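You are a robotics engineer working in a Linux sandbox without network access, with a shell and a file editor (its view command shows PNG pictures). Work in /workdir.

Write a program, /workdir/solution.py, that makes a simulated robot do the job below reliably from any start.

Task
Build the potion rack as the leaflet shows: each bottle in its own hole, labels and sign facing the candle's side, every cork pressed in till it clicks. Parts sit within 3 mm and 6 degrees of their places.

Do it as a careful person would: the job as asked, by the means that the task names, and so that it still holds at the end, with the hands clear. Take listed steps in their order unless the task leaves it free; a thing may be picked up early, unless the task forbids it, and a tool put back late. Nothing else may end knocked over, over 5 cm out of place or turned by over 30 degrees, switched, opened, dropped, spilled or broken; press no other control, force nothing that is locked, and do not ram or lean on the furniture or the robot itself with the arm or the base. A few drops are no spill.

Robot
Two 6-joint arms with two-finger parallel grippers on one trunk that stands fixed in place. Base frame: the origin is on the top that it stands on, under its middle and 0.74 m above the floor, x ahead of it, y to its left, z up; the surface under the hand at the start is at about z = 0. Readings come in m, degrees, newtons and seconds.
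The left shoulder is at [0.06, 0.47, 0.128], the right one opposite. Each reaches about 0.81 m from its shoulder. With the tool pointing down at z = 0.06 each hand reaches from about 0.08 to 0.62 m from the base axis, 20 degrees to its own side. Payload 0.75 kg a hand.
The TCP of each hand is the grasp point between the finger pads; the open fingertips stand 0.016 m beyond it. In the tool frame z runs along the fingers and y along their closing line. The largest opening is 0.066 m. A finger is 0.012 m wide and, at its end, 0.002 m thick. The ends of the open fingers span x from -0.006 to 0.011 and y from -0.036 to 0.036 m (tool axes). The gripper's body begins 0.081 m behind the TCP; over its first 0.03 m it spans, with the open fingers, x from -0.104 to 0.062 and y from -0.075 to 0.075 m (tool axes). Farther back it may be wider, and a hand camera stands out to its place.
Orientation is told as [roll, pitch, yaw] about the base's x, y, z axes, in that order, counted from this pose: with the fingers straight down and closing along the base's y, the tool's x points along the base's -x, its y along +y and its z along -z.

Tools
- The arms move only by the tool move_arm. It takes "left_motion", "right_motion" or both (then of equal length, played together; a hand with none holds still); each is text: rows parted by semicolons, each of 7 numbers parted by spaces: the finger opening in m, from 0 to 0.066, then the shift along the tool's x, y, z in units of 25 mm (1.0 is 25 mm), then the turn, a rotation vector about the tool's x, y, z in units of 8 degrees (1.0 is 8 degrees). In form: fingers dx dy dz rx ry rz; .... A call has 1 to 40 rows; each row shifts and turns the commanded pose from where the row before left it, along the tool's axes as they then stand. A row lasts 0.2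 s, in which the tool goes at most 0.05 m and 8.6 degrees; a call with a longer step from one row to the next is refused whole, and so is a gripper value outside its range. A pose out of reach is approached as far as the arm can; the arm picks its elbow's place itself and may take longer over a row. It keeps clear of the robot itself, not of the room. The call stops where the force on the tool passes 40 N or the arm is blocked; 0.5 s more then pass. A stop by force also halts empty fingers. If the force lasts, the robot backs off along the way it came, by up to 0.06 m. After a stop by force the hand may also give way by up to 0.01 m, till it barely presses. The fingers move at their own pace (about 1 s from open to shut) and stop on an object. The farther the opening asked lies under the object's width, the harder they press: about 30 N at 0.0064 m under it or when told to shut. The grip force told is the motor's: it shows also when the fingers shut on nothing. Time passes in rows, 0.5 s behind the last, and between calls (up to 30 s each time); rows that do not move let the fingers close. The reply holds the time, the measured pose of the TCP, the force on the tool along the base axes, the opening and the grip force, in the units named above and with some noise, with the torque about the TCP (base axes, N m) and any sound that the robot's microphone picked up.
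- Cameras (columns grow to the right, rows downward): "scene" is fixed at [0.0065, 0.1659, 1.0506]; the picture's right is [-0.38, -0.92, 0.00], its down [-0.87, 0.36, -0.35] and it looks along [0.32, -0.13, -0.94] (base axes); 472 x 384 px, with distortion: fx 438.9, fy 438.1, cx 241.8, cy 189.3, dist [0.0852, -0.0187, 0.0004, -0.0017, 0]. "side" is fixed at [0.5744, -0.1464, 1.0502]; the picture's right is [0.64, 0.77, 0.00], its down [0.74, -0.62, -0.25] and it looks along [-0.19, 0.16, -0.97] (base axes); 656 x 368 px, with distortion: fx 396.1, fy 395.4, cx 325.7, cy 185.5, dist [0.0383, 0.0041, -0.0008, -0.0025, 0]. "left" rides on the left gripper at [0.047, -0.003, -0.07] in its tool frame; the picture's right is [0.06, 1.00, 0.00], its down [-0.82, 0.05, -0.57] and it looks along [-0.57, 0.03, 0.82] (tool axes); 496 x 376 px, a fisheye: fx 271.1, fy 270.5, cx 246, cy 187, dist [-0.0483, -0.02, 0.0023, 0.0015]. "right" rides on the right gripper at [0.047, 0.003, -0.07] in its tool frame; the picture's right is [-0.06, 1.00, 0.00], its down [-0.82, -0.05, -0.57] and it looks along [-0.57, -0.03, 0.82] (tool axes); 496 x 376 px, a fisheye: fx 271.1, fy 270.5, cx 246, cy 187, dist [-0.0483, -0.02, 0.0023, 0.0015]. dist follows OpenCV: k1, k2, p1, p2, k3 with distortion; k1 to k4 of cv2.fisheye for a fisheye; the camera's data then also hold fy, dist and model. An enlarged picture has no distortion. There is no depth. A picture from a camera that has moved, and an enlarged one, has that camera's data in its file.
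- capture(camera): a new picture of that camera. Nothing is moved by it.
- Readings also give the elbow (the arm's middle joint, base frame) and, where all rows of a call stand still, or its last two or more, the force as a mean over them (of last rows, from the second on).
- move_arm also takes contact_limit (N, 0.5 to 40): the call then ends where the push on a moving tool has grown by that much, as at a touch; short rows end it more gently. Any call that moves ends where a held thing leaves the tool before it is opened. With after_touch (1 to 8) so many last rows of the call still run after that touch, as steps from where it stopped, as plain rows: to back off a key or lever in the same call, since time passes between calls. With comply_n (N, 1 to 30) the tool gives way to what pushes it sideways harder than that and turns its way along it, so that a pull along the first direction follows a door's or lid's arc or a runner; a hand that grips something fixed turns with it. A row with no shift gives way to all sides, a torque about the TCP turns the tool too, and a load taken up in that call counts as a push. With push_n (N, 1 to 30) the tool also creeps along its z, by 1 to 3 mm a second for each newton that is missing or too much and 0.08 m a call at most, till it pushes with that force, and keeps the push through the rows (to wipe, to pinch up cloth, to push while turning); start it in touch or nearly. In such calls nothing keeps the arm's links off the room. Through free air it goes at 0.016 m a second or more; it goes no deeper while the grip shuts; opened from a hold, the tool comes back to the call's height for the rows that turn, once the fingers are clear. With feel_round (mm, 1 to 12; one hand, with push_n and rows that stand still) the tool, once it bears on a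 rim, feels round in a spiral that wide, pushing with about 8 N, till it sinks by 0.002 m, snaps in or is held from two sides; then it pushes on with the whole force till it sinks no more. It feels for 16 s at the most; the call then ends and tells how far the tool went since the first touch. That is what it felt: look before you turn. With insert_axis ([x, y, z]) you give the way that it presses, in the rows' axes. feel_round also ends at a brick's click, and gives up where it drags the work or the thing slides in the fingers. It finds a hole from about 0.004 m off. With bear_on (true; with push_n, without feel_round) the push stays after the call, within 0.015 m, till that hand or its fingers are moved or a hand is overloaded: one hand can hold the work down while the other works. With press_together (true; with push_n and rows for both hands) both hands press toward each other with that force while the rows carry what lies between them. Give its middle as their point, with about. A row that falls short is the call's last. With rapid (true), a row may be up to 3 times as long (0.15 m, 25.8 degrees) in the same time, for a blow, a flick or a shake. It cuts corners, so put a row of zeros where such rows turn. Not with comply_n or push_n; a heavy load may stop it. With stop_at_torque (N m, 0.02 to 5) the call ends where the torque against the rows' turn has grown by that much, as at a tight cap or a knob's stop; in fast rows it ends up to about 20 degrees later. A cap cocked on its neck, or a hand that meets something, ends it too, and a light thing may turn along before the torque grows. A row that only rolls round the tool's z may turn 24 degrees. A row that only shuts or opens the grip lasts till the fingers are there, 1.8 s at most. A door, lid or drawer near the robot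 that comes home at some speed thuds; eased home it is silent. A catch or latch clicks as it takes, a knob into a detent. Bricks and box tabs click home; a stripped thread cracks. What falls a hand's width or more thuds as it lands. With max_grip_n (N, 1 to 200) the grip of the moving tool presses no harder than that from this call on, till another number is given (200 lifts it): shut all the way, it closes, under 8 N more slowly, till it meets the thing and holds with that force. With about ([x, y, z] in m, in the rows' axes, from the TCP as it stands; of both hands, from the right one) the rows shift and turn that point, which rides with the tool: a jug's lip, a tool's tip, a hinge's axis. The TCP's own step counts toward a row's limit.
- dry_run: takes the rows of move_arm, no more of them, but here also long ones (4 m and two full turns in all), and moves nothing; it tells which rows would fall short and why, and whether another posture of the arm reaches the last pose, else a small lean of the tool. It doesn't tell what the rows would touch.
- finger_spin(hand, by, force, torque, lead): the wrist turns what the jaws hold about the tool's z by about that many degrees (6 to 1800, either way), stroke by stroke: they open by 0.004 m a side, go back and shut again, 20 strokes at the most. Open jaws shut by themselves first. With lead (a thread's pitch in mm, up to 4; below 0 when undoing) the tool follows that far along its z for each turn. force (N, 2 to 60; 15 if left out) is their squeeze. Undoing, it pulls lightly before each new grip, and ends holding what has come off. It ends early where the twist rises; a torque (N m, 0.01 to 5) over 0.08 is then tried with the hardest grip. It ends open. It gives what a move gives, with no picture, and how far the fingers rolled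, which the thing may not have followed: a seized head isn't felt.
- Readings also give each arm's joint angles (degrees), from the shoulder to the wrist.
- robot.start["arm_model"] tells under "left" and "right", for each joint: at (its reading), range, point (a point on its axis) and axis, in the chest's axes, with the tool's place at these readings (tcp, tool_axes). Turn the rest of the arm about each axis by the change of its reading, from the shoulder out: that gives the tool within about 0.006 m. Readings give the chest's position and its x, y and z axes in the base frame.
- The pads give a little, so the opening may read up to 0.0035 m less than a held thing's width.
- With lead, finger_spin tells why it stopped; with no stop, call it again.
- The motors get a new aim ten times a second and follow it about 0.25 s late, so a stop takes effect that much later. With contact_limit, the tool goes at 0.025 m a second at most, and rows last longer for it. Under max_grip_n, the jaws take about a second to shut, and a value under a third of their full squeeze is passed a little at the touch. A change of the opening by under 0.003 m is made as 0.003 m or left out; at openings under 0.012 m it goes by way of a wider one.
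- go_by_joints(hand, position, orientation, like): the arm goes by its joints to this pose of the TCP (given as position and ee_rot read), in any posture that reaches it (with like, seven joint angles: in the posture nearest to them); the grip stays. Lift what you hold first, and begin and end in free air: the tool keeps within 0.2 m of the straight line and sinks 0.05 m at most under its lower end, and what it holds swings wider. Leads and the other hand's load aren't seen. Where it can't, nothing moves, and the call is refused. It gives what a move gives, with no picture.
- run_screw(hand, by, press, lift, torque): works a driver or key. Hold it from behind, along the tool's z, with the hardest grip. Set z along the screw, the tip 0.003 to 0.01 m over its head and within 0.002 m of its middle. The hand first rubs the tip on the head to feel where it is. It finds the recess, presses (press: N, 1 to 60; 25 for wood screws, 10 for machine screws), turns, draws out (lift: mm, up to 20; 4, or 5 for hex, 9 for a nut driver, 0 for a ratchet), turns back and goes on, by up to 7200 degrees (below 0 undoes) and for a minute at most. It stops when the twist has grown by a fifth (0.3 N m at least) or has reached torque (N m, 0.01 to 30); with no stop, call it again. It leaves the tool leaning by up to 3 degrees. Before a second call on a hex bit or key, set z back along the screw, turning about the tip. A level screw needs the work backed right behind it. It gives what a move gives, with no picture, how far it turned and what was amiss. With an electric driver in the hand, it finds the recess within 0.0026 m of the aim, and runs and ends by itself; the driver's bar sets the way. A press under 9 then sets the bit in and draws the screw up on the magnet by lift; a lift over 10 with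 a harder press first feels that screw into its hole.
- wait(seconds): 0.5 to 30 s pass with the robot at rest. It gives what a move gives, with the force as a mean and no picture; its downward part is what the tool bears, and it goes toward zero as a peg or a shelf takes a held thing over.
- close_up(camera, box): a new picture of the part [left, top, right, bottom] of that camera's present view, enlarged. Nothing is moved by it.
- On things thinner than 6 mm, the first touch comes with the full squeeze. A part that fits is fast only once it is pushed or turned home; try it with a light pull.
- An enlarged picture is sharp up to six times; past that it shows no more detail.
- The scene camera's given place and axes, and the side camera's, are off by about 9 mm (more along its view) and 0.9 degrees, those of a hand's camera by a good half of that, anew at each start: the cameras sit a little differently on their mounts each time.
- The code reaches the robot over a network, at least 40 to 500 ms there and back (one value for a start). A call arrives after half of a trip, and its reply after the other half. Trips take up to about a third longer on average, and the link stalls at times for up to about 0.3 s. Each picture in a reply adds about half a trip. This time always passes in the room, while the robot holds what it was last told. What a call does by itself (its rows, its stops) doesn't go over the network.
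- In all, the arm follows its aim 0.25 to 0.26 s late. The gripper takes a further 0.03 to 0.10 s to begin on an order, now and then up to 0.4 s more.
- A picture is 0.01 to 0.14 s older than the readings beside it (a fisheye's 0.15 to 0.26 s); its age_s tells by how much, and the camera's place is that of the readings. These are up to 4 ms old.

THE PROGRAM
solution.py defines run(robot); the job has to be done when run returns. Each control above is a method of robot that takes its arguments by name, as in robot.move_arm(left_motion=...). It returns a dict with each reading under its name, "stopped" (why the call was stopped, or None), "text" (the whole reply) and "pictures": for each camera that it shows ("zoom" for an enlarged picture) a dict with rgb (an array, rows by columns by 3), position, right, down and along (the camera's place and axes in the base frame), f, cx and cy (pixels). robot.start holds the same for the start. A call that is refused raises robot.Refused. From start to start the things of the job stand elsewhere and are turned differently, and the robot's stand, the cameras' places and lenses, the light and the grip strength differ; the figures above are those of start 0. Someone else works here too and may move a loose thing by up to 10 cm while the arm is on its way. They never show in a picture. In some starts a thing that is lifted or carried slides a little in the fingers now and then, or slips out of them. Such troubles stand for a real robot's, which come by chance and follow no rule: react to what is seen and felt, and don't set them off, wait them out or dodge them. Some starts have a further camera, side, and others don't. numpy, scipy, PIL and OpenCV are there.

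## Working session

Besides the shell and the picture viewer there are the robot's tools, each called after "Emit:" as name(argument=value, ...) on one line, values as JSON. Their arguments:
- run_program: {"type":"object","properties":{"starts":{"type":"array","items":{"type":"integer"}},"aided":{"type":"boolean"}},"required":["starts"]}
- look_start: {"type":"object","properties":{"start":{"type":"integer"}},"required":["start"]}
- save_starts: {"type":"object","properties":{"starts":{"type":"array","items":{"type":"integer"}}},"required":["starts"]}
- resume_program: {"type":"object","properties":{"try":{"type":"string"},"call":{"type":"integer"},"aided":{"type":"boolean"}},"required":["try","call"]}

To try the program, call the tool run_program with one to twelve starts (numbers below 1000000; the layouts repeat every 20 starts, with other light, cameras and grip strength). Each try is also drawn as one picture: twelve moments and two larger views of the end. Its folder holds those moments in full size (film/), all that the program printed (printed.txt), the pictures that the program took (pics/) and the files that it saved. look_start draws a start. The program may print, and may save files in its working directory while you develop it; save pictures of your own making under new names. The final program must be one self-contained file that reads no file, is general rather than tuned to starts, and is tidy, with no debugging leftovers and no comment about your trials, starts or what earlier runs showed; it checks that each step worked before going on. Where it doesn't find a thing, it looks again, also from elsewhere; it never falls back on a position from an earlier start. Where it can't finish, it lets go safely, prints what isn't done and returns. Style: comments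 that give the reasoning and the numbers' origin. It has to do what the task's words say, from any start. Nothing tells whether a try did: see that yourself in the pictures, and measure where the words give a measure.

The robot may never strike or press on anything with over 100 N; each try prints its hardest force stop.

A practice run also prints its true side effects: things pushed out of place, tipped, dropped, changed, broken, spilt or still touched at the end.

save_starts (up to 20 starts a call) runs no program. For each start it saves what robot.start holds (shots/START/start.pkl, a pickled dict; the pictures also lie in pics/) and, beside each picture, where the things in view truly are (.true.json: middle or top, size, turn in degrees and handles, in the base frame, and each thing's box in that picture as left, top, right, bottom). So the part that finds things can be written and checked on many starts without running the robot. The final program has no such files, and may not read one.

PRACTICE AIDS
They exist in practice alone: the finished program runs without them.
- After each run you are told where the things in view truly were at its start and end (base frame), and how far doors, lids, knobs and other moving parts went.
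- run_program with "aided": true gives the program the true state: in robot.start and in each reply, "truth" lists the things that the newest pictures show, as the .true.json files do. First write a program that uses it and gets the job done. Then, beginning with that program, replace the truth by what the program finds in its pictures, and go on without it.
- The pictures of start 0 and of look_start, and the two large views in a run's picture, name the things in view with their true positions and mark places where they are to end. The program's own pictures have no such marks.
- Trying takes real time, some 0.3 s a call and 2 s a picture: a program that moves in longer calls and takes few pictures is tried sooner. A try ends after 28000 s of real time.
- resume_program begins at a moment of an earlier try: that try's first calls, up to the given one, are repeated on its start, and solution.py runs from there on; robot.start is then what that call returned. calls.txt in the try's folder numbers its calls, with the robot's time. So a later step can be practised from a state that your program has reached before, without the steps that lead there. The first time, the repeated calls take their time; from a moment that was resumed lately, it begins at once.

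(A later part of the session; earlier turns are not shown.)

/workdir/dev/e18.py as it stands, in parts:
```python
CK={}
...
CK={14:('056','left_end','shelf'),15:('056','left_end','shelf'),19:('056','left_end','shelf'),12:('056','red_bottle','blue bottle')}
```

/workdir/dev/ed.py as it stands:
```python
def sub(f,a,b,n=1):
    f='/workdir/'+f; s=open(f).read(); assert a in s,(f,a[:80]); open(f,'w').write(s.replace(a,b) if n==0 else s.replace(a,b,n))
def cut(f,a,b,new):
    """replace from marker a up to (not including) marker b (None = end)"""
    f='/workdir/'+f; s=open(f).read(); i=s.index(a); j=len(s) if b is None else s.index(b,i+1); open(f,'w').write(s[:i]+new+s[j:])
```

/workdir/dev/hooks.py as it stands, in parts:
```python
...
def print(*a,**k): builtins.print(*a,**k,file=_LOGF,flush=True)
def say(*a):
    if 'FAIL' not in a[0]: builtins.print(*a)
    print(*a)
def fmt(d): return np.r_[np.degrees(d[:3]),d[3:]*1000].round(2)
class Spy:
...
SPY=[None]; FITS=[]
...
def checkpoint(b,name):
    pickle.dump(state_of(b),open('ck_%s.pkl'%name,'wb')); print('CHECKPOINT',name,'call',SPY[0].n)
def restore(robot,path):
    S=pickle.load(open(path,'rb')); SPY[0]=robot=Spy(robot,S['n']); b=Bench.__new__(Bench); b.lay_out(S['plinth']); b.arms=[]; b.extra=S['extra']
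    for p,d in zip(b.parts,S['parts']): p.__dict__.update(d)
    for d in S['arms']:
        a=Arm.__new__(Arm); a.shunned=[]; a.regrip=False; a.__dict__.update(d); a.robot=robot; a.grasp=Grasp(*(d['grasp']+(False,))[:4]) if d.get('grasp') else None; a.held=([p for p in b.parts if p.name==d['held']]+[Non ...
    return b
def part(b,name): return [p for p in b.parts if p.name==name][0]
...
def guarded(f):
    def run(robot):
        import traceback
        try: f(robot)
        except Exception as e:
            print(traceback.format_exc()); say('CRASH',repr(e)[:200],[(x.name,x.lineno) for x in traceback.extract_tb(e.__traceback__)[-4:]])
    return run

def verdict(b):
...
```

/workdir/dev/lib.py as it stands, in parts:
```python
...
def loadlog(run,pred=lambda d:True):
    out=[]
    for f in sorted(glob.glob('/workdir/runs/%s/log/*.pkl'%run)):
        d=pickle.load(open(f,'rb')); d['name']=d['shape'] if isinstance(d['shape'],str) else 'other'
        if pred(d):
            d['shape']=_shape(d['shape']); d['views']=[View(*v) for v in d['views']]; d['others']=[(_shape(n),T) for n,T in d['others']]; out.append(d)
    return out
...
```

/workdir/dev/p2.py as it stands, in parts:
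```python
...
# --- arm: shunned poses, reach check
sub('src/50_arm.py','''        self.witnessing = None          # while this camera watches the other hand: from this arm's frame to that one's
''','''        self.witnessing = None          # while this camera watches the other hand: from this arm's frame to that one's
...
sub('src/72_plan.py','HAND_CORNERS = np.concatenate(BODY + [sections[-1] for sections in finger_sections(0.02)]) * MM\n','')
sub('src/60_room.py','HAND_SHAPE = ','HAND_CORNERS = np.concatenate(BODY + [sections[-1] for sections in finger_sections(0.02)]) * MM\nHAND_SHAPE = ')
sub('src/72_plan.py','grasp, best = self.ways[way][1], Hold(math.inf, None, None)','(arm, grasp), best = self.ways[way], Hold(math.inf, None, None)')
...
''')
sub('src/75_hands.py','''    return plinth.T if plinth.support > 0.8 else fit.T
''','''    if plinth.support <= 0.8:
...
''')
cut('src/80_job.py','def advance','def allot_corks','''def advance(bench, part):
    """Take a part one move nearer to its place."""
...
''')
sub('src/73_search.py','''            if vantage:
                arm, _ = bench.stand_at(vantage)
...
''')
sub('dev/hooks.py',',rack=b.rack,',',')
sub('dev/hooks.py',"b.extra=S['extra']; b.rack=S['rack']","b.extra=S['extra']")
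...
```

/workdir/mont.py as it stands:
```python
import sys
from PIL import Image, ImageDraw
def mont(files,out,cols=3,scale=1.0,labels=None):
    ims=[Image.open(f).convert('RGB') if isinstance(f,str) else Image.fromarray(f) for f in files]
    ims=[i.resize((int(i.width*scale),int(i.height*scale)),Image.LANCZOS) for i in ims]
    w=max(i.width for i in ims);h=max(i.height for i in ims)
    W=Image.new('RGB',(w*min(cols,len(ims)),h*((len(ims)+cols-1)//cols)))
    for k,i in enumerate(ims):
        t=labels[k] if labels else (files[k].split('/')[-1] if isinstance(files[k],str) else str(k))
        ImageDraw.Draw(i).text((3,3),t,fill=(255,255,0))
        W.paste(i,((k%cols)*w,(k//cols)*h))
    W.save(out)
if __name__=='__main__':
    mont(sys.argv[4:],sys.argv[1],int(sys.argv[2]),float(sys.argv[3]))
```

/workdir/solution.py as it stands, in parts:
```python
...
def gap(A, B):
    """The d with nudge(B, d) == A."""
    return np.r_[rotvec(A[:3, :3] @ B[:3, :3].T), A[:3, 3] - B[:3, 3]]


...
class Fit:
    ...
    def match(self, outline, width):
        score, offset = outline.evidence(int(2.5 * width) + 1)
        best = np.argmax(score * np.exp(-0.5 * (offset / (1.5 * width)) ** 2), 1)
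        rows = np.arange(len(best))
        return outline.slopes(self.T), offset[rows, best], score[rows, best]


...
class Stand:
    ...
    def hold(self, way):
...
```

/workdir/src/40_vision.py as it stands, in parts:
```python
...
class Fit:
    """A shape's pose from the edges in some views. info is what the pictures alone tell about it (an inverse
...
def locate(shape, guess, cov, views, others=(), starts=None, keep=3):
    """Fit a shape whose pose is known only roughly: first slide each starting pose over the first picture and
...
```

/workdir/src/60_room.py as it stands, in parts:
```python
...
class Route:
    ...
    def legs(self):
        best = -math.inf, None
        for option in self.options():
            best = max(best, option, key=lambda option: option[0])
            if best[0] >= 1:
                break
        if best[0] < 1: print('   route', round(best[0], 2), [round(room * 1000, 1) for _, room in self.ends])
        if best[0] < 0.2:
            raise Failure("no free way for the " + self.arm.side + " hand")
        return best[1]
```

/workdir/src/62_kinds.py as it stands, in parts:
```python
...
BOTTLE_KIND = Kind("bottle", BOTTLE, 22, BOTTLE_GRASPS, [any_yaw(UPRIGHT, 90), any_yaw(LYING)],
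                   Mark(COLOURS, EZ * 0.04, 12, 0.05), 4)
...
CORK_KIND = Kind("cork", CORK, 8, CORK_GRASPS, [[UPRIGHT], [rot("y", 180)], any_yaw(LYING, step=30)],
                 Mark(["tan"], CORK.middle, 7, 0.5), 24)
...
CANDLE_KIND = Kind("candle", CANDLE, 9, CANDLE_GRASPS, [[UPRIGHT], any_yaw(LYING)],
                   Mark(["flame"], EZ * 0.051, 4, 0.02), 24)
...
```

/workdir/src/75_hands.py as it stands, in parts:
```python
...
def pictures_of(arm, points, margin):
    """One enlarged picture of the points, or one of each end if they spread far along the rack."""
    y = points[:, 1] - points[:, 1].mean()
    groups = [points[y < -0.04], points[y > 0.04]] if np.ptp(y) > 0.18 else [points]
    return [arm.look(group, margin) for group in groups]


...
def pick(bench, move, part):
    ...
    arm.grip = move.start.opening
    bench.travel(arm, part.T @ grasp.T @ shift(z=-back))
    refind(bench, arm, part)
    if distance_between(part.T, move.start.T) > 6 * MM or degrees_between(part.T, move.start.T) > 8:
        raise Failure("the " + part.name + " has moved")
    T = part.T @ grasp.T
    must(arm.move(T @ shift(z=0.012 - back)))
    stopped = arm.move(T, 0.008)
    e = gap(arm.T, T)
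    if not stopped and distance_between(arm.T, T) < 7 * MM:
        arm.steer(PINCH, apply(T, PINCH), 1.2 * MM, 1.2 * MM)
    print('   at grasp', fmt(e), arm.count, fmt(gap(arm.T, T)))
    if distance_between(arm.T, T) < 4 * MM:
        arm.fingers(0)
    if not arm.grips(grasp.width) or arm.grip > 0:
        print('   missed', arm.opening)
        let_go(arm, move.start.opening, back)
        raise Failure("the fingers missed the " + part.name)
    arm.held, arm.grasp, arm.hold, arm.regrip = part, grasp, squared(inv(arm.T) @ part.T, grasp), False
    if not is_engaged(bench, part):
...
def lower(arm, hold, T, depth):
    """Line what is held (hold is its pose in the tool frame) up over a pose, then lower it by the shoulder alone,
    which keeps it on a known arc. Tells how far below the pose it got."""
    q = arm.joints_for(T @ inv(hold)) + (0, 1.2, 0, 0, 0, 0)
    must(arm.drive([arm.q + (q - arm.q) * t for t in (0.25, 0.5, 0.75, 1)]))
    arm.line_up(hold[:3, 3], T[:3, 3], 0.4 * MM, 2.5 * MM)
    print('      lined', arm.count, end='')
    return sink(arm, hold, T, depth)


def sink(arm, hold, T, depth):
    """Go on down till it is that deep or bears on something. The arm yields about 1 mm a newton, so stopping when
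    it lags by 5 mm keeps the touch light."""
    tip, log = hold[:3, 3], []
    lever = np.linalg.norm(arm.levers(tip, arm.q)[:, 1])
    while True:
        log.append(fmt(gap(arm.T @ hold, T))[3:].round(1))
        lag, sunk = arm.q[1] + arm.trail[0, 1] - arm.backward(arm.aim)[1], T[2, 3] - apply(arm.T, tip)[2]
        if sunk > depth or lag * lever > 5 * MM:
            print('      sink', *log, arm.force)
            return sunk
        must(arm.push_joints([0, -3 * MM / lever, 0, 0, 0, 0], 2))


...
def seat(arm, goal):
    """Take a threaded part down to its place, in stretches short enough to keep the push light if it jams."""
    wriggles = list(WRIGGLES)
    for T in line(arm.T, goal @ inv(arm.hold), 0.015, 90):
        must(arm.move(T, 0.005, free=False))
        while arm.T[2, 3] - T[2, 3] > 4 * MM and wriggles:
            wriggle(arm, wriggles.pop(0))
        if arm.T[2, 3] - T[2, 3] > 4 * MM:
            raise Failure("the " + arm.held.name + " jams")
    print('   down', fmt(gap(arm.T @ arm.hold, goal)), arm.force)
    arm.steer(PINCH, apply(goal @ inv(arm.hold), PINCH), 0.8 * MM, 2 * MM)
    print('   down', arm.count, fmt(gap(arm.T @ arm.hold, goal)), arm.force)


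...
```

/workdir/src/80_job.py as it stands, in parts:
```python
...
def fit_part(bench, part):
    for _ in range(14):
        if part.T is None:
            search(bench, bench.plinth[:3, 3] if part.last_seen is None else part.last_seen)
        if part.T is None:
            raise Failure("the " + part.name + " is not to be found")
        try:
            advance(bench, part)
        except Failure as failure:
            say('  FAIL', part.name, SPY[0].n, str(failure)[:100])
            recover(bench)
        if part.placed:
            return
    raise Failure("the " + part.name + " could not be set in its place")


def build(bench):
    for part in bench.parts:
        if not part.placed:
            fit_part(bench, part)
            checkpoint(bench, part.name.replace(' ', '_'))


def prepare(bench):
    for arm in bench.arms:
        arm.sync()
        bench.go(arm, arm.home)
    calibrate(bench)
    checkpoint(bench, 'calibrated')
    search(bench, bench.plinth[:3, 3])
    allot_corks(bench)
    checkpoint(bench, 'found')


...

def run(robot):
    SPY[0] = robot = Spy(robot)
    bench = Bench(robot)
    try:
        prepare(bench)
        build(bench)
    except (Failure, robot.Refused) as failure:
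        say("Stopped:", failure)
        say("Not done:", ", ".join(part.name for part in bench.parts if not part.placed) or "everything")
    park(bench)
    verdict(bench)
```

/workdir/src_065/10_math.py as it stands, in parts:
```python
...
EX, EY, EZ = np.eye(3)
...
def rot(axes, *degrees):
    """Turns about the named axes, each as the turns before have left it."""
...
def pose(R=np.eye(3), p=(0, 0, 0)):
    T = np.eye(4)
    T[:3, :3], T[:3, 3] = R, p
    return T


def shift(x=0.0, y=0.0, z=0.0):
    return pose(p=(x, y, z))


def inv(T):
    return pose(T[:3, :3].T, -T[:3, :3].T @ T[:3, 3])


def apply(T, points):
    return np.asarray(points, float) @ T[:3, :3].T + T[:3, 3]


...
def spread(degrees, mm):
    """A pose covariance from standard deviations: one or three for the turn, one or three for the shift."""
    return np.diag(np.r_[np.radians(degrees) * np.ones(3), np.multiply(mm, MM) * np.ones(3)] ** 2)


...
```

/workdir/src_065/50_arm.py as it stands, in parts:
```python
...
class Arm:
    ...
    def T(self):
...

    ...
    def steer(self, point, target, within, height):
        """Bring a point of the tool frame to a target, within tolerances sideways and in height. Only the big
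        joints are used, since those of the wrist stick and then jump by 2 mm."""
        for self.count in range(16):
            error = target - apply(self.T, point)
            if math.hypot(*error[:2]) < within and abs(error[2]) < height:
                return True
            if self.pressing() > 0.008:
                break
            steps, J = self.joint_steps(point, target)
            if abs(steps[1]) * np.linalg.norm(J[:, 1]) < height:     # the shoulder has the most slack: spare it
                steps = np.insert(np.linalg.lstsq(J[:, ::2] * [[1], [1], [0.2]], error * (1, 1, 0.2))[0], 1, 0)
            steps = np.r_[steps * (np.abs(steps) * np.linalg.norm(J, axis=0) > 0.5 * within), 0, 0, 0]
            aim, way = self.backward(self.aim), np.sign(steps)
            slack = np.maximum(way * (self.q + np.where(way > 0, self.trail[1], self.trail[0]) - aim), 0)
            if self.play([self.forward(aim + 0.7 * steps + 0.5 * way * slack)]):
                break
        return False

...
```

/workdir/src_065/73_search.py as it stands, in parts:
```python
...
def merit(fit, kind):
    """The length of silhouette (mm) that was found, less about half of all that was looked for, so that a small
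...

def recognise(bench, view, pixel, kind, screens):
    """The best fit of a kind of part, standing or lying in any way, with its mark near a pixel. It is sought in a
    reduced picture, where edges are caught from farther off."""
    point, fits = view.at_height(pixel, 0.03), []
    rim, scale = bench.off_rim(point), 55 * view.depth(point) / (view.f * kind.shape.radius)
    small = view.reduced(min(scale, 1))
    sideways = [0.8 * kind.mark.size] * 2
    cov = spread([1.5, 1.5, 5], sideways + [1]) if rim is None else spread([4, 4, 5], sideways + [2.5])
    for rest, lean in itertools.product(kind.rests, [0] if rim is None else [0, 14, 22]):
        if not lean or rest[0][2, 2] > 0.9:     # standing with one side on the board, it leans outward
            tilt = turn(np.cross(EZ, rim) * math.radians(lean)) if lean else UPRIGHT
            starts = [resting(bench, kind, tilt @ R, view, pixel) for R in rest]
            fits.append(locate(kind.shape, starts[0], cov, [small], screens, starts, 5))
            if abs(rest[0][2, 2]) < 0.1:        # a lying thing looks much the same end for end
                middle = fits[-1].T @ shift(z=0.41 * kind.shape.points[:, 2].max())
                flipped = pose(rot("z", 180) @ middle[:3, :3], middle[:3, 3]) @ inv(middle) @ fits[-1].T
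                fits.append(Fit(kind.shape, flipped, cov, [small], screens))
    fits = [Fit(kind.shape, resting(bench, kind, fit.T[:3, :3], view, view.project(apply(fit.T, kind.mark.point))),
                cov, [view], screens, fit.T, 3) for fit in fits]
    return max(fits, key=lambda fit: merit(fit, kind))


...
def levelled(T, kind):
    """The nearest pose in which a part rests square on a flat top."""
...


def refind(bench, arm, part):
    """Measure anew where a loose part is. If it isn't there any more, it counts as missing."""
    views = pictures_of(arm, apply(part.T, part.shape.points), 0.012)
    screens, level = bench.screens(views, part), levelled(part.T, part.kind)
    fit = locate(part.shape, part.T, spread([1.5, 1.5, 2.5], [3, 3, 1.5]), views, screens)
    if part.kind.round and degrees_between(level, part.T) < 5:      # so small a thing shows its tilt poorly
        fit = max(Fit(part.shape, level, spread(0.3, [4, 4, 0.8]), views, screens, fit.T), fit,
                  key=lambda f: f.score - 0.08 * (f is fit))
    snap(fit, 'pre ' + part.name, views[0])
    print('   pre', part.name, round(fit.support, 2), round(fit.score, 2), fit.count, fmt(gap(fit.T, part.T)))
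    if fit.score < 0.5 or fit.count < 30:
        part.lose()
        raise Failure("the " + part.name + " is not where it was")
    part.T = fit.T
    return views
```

View /workdir/pics/m.png

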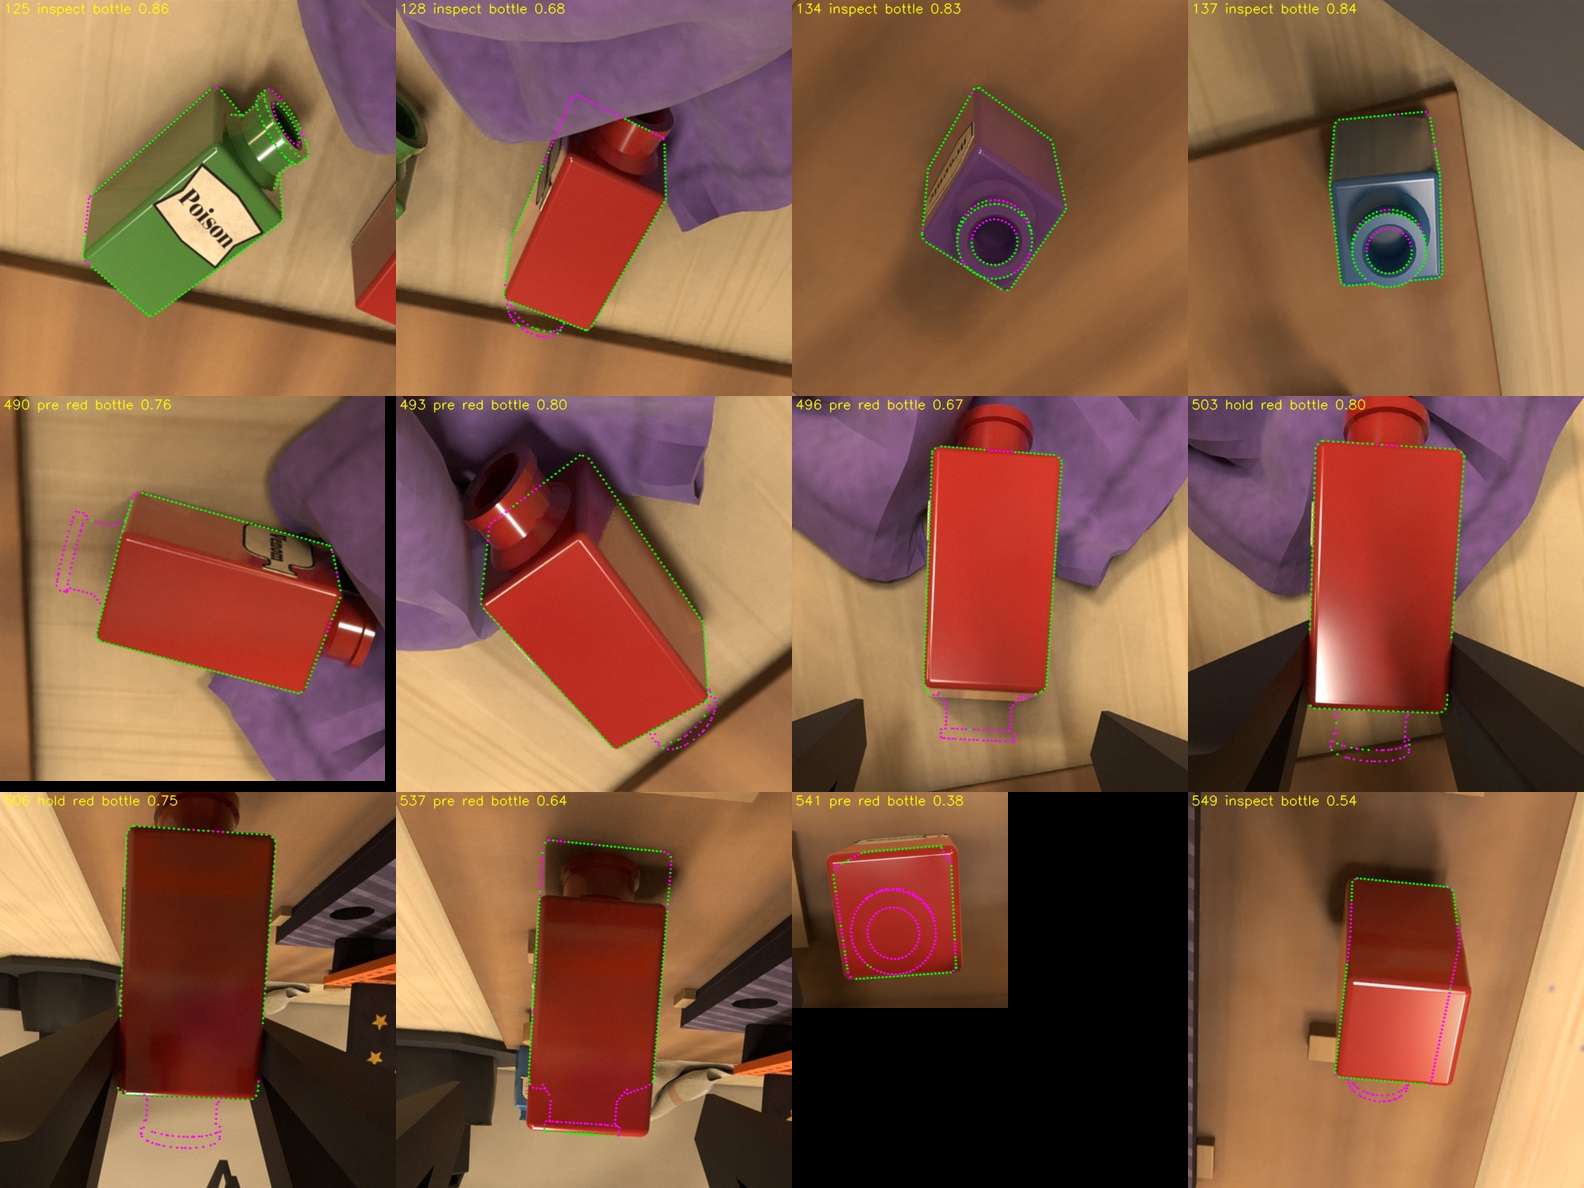

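```bash
cd /workdir/dev && python3 - <<'E'
from ed import *
sub('src/73_search.py','''def recognise(''','''def end_for_end(T, kind):
    """A lying thing looks much the same when it is turned round about the middle of its body."""
    middle = shift(*apply(T, 0.41 * EZ * kind.shape.points[:, 2].max()))
    return middle @ pose(rot("z", 180)) @ inv(middle) @ T


def recognise(''')
cut('src/73_search.py','''            if abs(rest[0][2, 2]) < 0.1:''','''    fits = [Fit(kind.shape, resting''','''            if abs(rest[0][2, 2]) < 0.1:
                fits.append(Fit(kind.shape, end_for_end(fits[-1].T, kind), cov, [small], screens))
''')
cut('src/73_search.py','''    views = pictures_of(arm, apply(part.T, part.shape.points), 0.012)''','''    if part.kind.round and degrees''','''    lying, cov = abs(part.T[2, 2]) < 0.5, spread([1.5, 1.5, 2.5], [3, 3, 1.5])
    views = pictures_of(arm, apply(part.T, part.shape.points), 0.02 if lying else 0.012)
    screens = bench.screens(views, part)
    fit = locate(part.shape, part.T, cov, views, screens)
    if lying:
        other = Fit(part.shape, end_for_end(fit.T, part.kind), cov, views, screens, widest=8)
        print('   flip', round(merit(fit, part.kind)), round(merit(other, part.kind)))
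        if merit(other, part.kind) > merit(fit, part.kind) + 8:
            fit, part.T, part.votes = other, other.T, part.colour and 0 * part.votes
    level = levelled(part.T, part.kind)
''')
E
python3 - <<'E'
from lib import *
K={'BOTTLE':BOTTLE_KIND,'CORK':CORK_KIND,'CANDLE':CANDLE_KIND}
for run in sorted(glob.glob('/workdir/runs/06[49]_*')):
    run=run.split('/')[-1]; out=[]
    for d in loadlog(run,lambda d:d['by']=='refind' and abs(d['guess'][2,2])<0.5):
        k=K[d['name']]; f=Fit(d['shape'],d['T'],d['cov'],d['views'],d['others'],widest=2); o=Fit(d['shape'],end_for_end(f.T,k),d['cov'],d['views'],d['others'],widest=8)
        out.append('%s%d:%.0f/%.0f'%(d['name'][0:2],d['n'],merit(f,k),merit(o,k)))
    if out: print(run,*out)
E
grep -n -B8 -A14 "held thing left" ../runs/069_start39/log.txt | grep -v "dry\|tone" | cut -c1-200 | head -40
```

```text
064_start23 CO823:16/-14 CO850:23/-19 CO853:26/-17
064_start24 BO459:77/55
064_start28 BO422:85/4 BO425:73/12 BO453:68/-10 BO456:77/32
064_start32 BO307:99/44 BO412:87/26 BO415:75/19 BO444:95/33 BO448:76/52
064_start34 BO535:100/36 BO538:88/41 BO559:95/37 BO562:77/56
064_start35 BO343:101/45
064_start39 BO321:92/28 CA871:44/-4
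069_start21 CA1045:47/34
069_start26 BO444:77/2 BO467:79/-0 BO470:76/25
069_start32 BO377:99/44 BO490:30/83 BO493:48/93 BO496:20/43
069_start34 BO461:100/34 BO464:88/39 BO486:93/38 BO489:85/55
069_start39 BO347:88/-8 BO393:88/25 BO397:80/-5 BO416:82/-4 BO421:74/53 CA981:43/-2 CA1068:59/9 CA1128:67/13 CA1204:63/10 CA1217:53/17
069_start45 BO379:91/36 BO401:88/38 BO405:104/32
149-      lined 2      sink [ 1.2 -0.4  2. ] [ 0.1  0.1 -0. ] [-0.2 -0.4 -0.4] [-0.8 -0.6 -0.4] [-1.1 -0.9 -0.5] [ 3.3  1.7 20.8]
150-   pre green bottle 0.97 0.88 215 [-1.5   0.83  2.45 -0.39 -1.76 -0.05]
151-plan green bottle 3.52 [('left', [90.0, 10.0], 0.2, 0.3, [299.0, 6.0, 21.0], 0)]
152-   pre green bottle 0.88 0.77 220 [ 1.52 -0.96 -0.4   1.59  1.56  0.16]
153-   at grasp [ 0.29 -0.14  0.23 -1.15  1.11 -1.32] 4 [-0.28 -0.17  0.28  0.02 -0.37 -0.13]
154-   hold green bottle 0.82 0.72 [ 0.15 -0.79 -0.01 -0.16 -0.15 -0.64] 0.029
155-plan green bottle 3.34 [('left', [90.0, 11.0], 0.0, 0.3, [299.0, 6.0, 21.0], 0)]
156-   [382] TRUTH potion bottle [155.0, 159.0, 23.0] 172.0 90
157:   [382] STOP stopped in row 6 (left hand): the held thing left the tool; the commanded pose is now the measured one
158:  FAIL green bottle 382 stopped in row 6 (left hand): the held thing left the tool; the commanded pose is now the measured o
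159-tile left [197. 207.  26.] 50 612
162-   inspect bottle green 0.88 1.0 [156.4 159.6  22.1] 90
163-   strokes 0.83 0.011
164-   pre green bottle 0.96 0.87 189 [ 0.29  0.31 -0.11 -0.49  0.09  0.45]
165-   strokes 0.67 0.009
166-   strokes 0.27 0.222
168-plan green bottle inf [('left', [90.0, -105.0], 0.2, 0.2, [178.0, 239.0, 23.0], 90), ('right', [-90.0, 38.0], 3.4, 1.3, [307.0, -303.0, 8.0], 0), ('right', [90.0, -10.0], 0.1, 0.5, [299.0, 6.0, 21
169-   pre green bottle 0.96 0.84 197 [-0.62  0.69  0.16  0.35  0.07 -0.69]
170-   at grasp [-0.18 -0.11 -0.25  0.13 -0.06  0.75] 0 [-0.18 -0.11 -0.25  0.13 -0.06  0.75]
171-   hold green bottle 0.98 0.9 [-0.07  0.31  0.    0.04 -0.04 -0.34] 0.0288
```

```bash
cd /workdir && awk '/CHECKPOINT sign/{f=1} f{print}' runs/069_start39/log.txt | grep -v "^   rack\|plinth\|tone\|^tile" | awk '/dry/{n++; next} {if(n)print "  dry x" n; n=0; print}' | cut -c1-230 | head -70
```

```text
CHECKPOINT sign call 927
  dry x50
plan candle 34.45 [('right', [-0.0, -90.0], 0.7, 0.0, [187.0, -258.0, 16.0], 90), ('right', [-0.0, -52.0], 2.1, 2.3, [217.0, -258.0, 8.0], 0), ('right', [-0.0, -20.0], 0.4, 1.3, [258.0, -125.0, 12.0], 0)]
   [979] TRUTH potions sign [297.0, -65.0, 132.0] -90.0 0
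   pre candle 0.86 0.7 204 [ 1.98  0.15 -0.6  -0.28  0.63  3.35]
   at grasp [ 0.06  0.1   0.25 -1.25  0.81  0.27] 1 [-0.04  0.1   0.34 -0.96  0.49 -0.64]
   hold candle 0.96 0.82 [ 0.01 -0.93 -0.13 -0.63  0.2   1.25] 0.0144
  dry x67
plan candle inf [('right', [0.0, -89.0], 0.0, 0.0, [187.0, -258.0, 16.0], 90), ('right', [-0.0, -52.0], 2.1, 2.3, [217.0, -258.0, 8.0], 0), ('right', [-0.0, -20.0], 0.4, 1.3, [258.0, -125.0, 12.0], 0)]
   hold candle 0.94 0.79 [-0.    0.06 -0.01 -0.04  0.    0.06] 0.0144
   [1059] TRUTH resin candle [215.0, -258.0, 22.0] 86.0 87
   [1061] TRUTH resin candle [215.0, -259.0, 18.0] 86.0 88
      lined 2      sink [0.1 0.8 2.2] [0.8 1.5 1.4] [1.2 1.9 1. ] [1.7 2.4 0.7] [-2.3 -4.2 17.5]
   [1065] TRUTH resin candle [217.0, -253.0, 16.0] -91.0 90
   pre candle 0.95 0.91 203 [-0.01 -0.05  0.69  1.64  7.08  0.08]
  dry x56
plan candle 29.68 [('right', [-0.0, 90.0], 0.0, 0.0, [187.0, -258.0, 16.0], 90), ('right', [-0.0, -52.0], 2.1, 2.3, [217.0, -258.0, 8.0], 0), ('right', [-0.0, -20.0], 0.4, 1.3, [258.0, -125.0, 12.0], 0)]
   pre candle 0.97 0.88 238 [-0.02  0.05  0.08  0.26  0.02 -0.18]
   at grasp [-0.07  0.07 -0.12 -0.85 -0.02  0.33] 0 [-0.07  0.07 -0.12 -0.85 -0.02  0.33]
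   hold candle 0.97 0.83 [-0.    1.11 -0.07 -0.05 -0.03  0.73] 0.0146
  dry x58
plan candle inf [('right', [0.0, 89.0], 0.0, 0.0, [187.0, -258.0, 16.0], 90), ('right', [-0.0, -52.0], 2.1, 2.3, [217.0, -258.0, 8.0], 0), ('right', [-0.0, -20.0], 0.4, 1.3, [258.0, -125.0, 12.0], 0)]
   hold candle 0.96 0.84 [-0.   -0.01 -0.02  0.1  -0.01 -0.16] 0.0146
      lined 1      sink [0.8 0.9 3. ] [-0.1 -0.5  0.2] [-0.1 -0.5  0. ] [-0.1 -0.2 -0.1] [-4.3 -6.3 19.9]
   pre candle 0.96 0.86 233 [ 0.01 -0.05  0.22  0.15 -0.06 -0.04]
  dry x9
plan candle 13.6 [('right', [-0.0, -52.0], 2.1, 2.3, [217.0, -258.0, 8.0], 0), ('right', [-0.0, -20.0], 0.4, 1.3, [258.0, -125.0, 12.0], 0)]
   pre candle 0.84 0.8 213 [-0.02  0.33  0.13  1.19  0.48  0.02]
   at grasp [-0.22 -0.    0.29 -1.5   0.26 -0.77] 6 [ 0.11 -0.55  0.07  0.24  0.13 -0.03]
   hold candle 0.88 0.72 [-0.09  0.76  0.08  0.02  0.08 -0.07] 0.0146
plan candle 17.79 [('right', [-0.0, -53.0], 0.0, 2.4, [217.0, -258.0, 8.0], 0), ('right', [-0.0, -20.0], 0.4, 1.3, [258.0, -125.0, 12.0], 0)]
   hold candle 0.94 0.82 [-0.12 -1.52  0.1  -0.21  0.05  0.32] 0.0146
      lined 1      sink [0.8 0.5 2.5] [-0.2  1.9  1.2] [-0.4  2.1  1.2] [-0.7  2.5  1.1] [-0.2 -2.3 18.9]
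   pre candle 0.94 0.78 238 [-0.15 -0.26 -0.07  0.38  1.34  1.42]
plan candle 4.64 [('right', [-0.0, -20.0], 0.4, 1.3, [258.0, -125.0, 12.0], 0)]
   pre candle 0.96 0.77 213 [ 0.05  0.2  -0.01 -2.47  1.1  -1.04]
   at grasp [-0.25  0.16  0.29 -1.12 -0.89 -0.04] 1 [-0.06 -0.23  0.45 -0.72 -0.04 -0.44]
   hold candle 0.96 0.81 [-0.13  0.2   0.03 -0.17 -0.02  0.24] 0.0146
plan candle 4.38 [('right', [-0.0, -20.0], 0.0, 1.4, [258.0, -125.0, 12.0], 0)]
   hold candle 0.93 0.83 [-0.05 -1.39  0.01 -0.57 -0.    2.04] 0.0146
      lined 11      sink [-0.2  0.6  1.6] [-0.3  0.6 -0.4] [ 0.2  0.5 -0.9] [-0.1 -0.3 -5.3] [-0.1 -2.3  1.5]
   hold candle 0.76 0.7 [-0.01  2.57  0.    2.05 -0.02 -0.46] 0.0146
   in [-0.28  3.25 -0.21 -2.19 -0.09 -6.06]
   down [ 0.04  0.41  0.44 -1.38  0.27 -0.09] [0.5 4.2 3. ]
   down 4 [ 0.23  0.5   0.02 -0.95  0.23  0.33] [-2.5 -2.4 -3.2]
   CHECK candle 0.83 0.79 [ 0.03  0.77 -0.06] [-0.2 -0.1  0.5]
CHECKPOINT candle call 1286
   [1287] TRUTH resin candle [257.0, -126.0, 42.0] -27.0 0
VERDICT ok 1291 140
rig 0.5/0/0 lef 0.5/0/0 she 0.0/0/0 gre 1.0/0/0 pur 1.0/0/0 red 0.0/0/0 blu 1.0/0/0 cor 1.1/0/0 cor 1.1/0/0 cor 0.5/0/0 cor 1.1/0/0 sig 0.0/0/0 can 1.0/0/0
```

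```bash
cd /workdir && awk '/CHECKPOINT sign/{f=1} f{print}' runs/069_start20/log.txt | grep -v "^   rack\|plinth\|tone\|^tile\|dry" | cut -c1-200 | head -40; grep -B6 -A8 "FAIL" runs/069_start26/log.txt | grep -v "dry\|tone" | cut -c1-200
```

```text
CHECKPOINT sign call 834
plan candle 4.3 [('right', [-0.0, 20.0], 0.4, 0.9, [301.0, -79.0, 12.0], 0)]
   [836] TRUTH potions sign [347.0, -15.0, 132.0] -90.0 0
   pre candle 1.0 0.8 120 [ 1.01 -0.13  0.   -0.77 -0.61 -0.83]
   at grasp [-0.36  0.09 -0.05 -0.16  0.44 -3.15] 6 [ 0.   -0.18  0.08  0.42 -0.79 -0.66]
   hold candle 0.9 0.78 [-0.08  0.4  -0.02  0.82 -0.14 -1.21] 0.0144
plan candle 3.93 [('right', [0.0, 20.0], 0.0, 0.9, [301.0, -79.0, 12.0], 0)]
   hold candle 0.92 0.85 [-0.05  0.11 -0.02  0.15 -0.37  0.05] 0.0144
      lined 3      sink [0.4 0.6 2.3] [ 0.9 -1.  -0.2] [ 0.8 -1.4 -1.2] [ 0.8 -1.4 -1.3] [-0.4  1.  10.7]
      lined 4      sink [0.6 0.8 2.6] [1.1 0.7 1. ] [ 1.1  0.4 -1.2] [ 0.9  0.7 -1.7] [ 0.9  0.8 -1.9] [-1.9 -1.2  8. ]
      lined 6      sink [-0.2  0.1  1.4] [-0.9 -0.6 -0.2] [-1.3 -1.1 -1.2] [-1.1 -1.  -1.3] [-0.4 -1.2 10. ]
   hold candle 0.88 0.76 [-0.08  0.14 -0.02  0.9  -0.12 -1.31] 0.0144
      lined 23      sink [-1.2 -0.6  0.2] [-1.3 -0.5  0.1] [-1.4 -0.8  0. ] [-1.4 -0.9 -0.1] [-1.2 -0.8 -0.2] [-2.7 -4.3  8.1]
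      lined 10      sink [-0.1  0.4  1.7] [0.1 0.4 0.4] [ 0.3 -0.1 -0.6] [ 0.3  0.  -0.9] [-2.4 -3.3  5.8]
      lined 10      sink [0.  0.8 2.1] [-0.7  1.5  2.7] [-1.6  1.8  2.3] [-1.5  1.6  0.1] [-1.2  1.6  0. ] [-0.8  1.7  0. ] [-2.2 -4.6  5.6]
  FAIL candle 956 the candle does not go in
plan candle 5.53 [('right', [0.0, 20.0], 0.0, 0.4, [231.0, -16.0, 8.0], 0), ('right', [-0.0, -20.0], 0.4, 0.9, [301.0, -79.0, 12.0], 0)]
   hold candle 0.82 0.75 [-0.02 -0.41 -0.   -1.19 -0.19  1.36] 0.0144
      lined 6      sink [-0.2  0.5  1. ] [0.2 1.9 1.5] [0.7 1.2 0.6] [ 0.6  1.1 -1.4] [ 0.6  1.2 -1.4] [ 0.2 -0.3  8.6]
   pre candle 0.95 0.86 115 [ 0.    0.02  0.    0.86  0.95 -0.96]
plan candle 4.27 [('right', [-0.0, -20.0], 0.4, 0.9, [301.0, -79.0, 12.0], 0)]
   pre candle 0.96 0.75 206 [-0.09 -0.07 -0.03 -0.32  1.25  0.6 ]
   at grasp [ 0.34 -0.18  0.31 -0.26  0.79  1.66] 6 [ 0.25  0.18 -0.14 -0.2   0.3  -0.11]
   hold candle 0.97 0.73 [ 0.02  0.77  0.   -0.62 -0.1  -1.42] 0.0144
plan candle 4.04 [('right', [0.0, -21.0], 0.0, 1.0, [301.0, -79.0, 12.0], 0)]
   hold candle 0.99 0.84 [ 0.12  0.09 -0.02 -0.13 -0.18 -0.28] 0.0144
      lined 2      sink [0.  0.4 2.3] [-0.4 -0.5  0.3] [-0.2 -0.4 -0.5] [ 0.1 -0.5 -4.6] [0.3 1.1 2.8]
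   hold candle 0.73 0.7 [-0.01  2.05 -0.    2.78 -0.   -1.48] 0.0144
   in [ 0.01  1.96  0.42 -3.14 -0.31 -4.46]
   down [ 0.16  0.13  0.22 -1.99  0.43  0.51] [-2.6 -1.4  7.9]
   down 5 [ 0.44  0.12 -0.16 -0.11  0.42  0.5 ] [-6.  -5.2  5.6]
   CHECK candle 0.8 0.76 [-0.02  0.39 -0.26] [-0.4  0.4  1. ]
CHECKPOINT candle call 1018
   [1019] TRUTH resin candle [307.0, -77.0, 42.0] -41.0 0
VERDICT ok 1023 93
rig 0.5/0/0 lef 0.5/0/0 she 0.0/0/0 gre 1.0/0/0 pur 1.0/0/0 red 1.0/0/0 blu 0.0/0/0 cor 1.1/0/0 cor 1.1/0/0 cor 1.1/0/0 cor 0.5/0/0 sig 0.0/0/0 can 1.0/0/0
       [-0.1 -0.5 -0.6] [ 1.4  1.8 21.1] [ 0.09 -2.21  0.55 -0.1   0.46  0.5 ]
CHECKPOINT cork_of_the_red_bottle call 966
plan cork of the blue bottle 3.32 [('right', [-0.0, 10.0], 0.1, 0.2, [346.0, -85.0, 79.0], 0)]
   [967] TRUTH cork stopper [347.0, -37.0, 89.0] 145.0 0
   [968] TRUTH cork stopper [429.0, -92.0, 18.0] -88.0 0
   pre cork of the blue bottle 0.01 0.14 1 [ 0.12 -0.4  -0.   -1.7  -0.59  0.01]
  FAIL cork of the blue bottle 970 the cork of the blue bottle is not where it was
tile right [ 394. -167.   26.] 19 618
   inspect cork tan 0.76 1.02 [428.3 -94.1  16.8] 2
plan cork of the blue bottle 4.18 [('right', [-0.0, 0.0], 0.7, 0.1, [346.0, -85.0, 79.0], 0)]
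   pre cork of the blue bottle 0.99 0.83 133 [ 1.26  0.38  0.   -0.68  0.34 -0.01]
   at grasp [ 0.15  0.21 -0.18 -1.98  1.72 -0.46] 2 [ 0.06  0.27 -0.08 -0.32 -0.28 -0.84]
   hold cork of the blue bottle 0.93 0.82 [-0.01  1.97 -0.    0.52 -0.03 -0.31] 0.0175
```

```bash
cd /workdir/dev && python3 - <<'E'
from ed import *
sub('src/50_arm.py','for self.count in range','for _ in range',0)
sub('src/75_hands.py','''    e = gap(arm.T, T)
''','''    print('   at grasp', fmt(gap(arm.T, T)), end='')
''')
sub('src/75_hands.py','''    print('   at grasp', fmt(e), arm.count, fmt(gap(arm.T, T)))''','''    print(fmt(gap(arm.T, T)))''')
sub('src/75_hands.py','''    print('      lined', arm.count, end='')
''','')
sub('src/75_hands.py','''    tip, log = hold[:3, 3], []
''','''    tip = hold[:3, 3]
    print('      sink', end=' ')
''')
sub('src/75_hands.py','''        log.append(fmt(gap(arm.T @ hold, T))[3:].round(1))''','''        print(fmt(gap(arm.T @ hold, T))[3:].round(1), end=' ')''')
sub('src/75_hands.py','''            print('      sink', *log, arm.force)''','''            print(arm.force)''')
sub('src/75_hands.py',"print('   down', arm.count, ","print('   down', ")
sub('src/60_room.py','''        if best[0] < 1: print('   route', round(best[0], 2), [round(room * 1000, 1) for _, room in self.ends])''','''        print(end='   route %.2f %s\\n' % (best[0], [round(float(room) * 1000, 1) for _, room in self.ends]) * int(best[0] < 1))''')
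sub('src/80_job.py','''            say('  FAIL', part.name, SPY[0].n, str(failure)[:100])''','''            say("Trying anew:", failure)''')
sub('src/80_job.py','''            checkpoint(bench, part.name.replace(' ', '_'))
''','')
sub('src/80_job.py','''    checkpoint(bench, 'calibrated')
''','')
sub('src/80_job.py','''    checkpoint(bench, 'found')
''','')
sub('src/80_job.py','''    SPY[0] = robot = Spy(robot)
''','')
sub('src/80_job.py','''    verdict(bench)
''','')
sub('dev/hooks.py','''    if 'FAIL' not in a[0]: builtins.print(*a)
    print(*a)''','''    if 'anew' in a[0]: return print('  FAIL',SPY[0].n,str(a[1])[:110])
    builtins.print(*a); print(*a)''')
open('/workdir/dev/hooks.py','a').write('''
def _after(f,g):
    def h(*a):
        r=f(*a); g(*a); return r
    return h
fit_part=_after(fit_part,lambda b,p:checkpoint(b,p.name.replace(' ','_')))
calibrate=_after(calibrate,lambda b:checkpoint(b,'calibrated'))
allot_corks=_after(allot_corks,lambda b:checkpoint(b,'found'))
park=_after(park,verdict)
_run=run
def run(robot):
    SPY[0]=Spy(robot); _run(SPY[0])
''')
open('/workdir/dev/e18.py','w').write('''CK={}
def run(robot):
    s=int(os.getcwd().split('start')[-1]); b=restore(robot,'/workdir/runs/%s_start%d/ck_%s.pkl'%(CK[s][0],s,CK[s][1]))
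    try:
        for p in b.parts:
            if not p.placed:
                fit_part(b,p)
                if p.name==CK[s][2]: break
    except Failure as e: say('Stopped',e)
    park(b)
''')
open('/workdir/build.py','w').write('''import glob,sys,re
parts=[open(f).read() for f in sorted(glob.glob('/workdir/src/*.py'))]
if sys.argv[1:]==['final']:
    text=''.join(l for l in '\\n'.join(parts).splitlines(True) if not re.match(r'\\s*(print|snap)\\(',l)).replace('say(','print(')
    compile(text,'solution.py','exec')
    for i,l in enumerate(text.split('\\n')):
        if len(l)>120: print('long',i+1,len(l))
else:
    parts+=[open('/workdir/dev/'+f).read() for f in sys.argv[1:]]
    if 'hooks.py' in sys.argv: parts.append('run=guarded(run)\\n')
    text='\\n'.join(parts)
open('/workdir/solution.py','w').write(text)
''')
E
cd .. && python3 build.py final | wc -l; grep -n "fmt(\|snap(\|SPY" solution.py; python3 build.py hooks.py
```

```text
23
```

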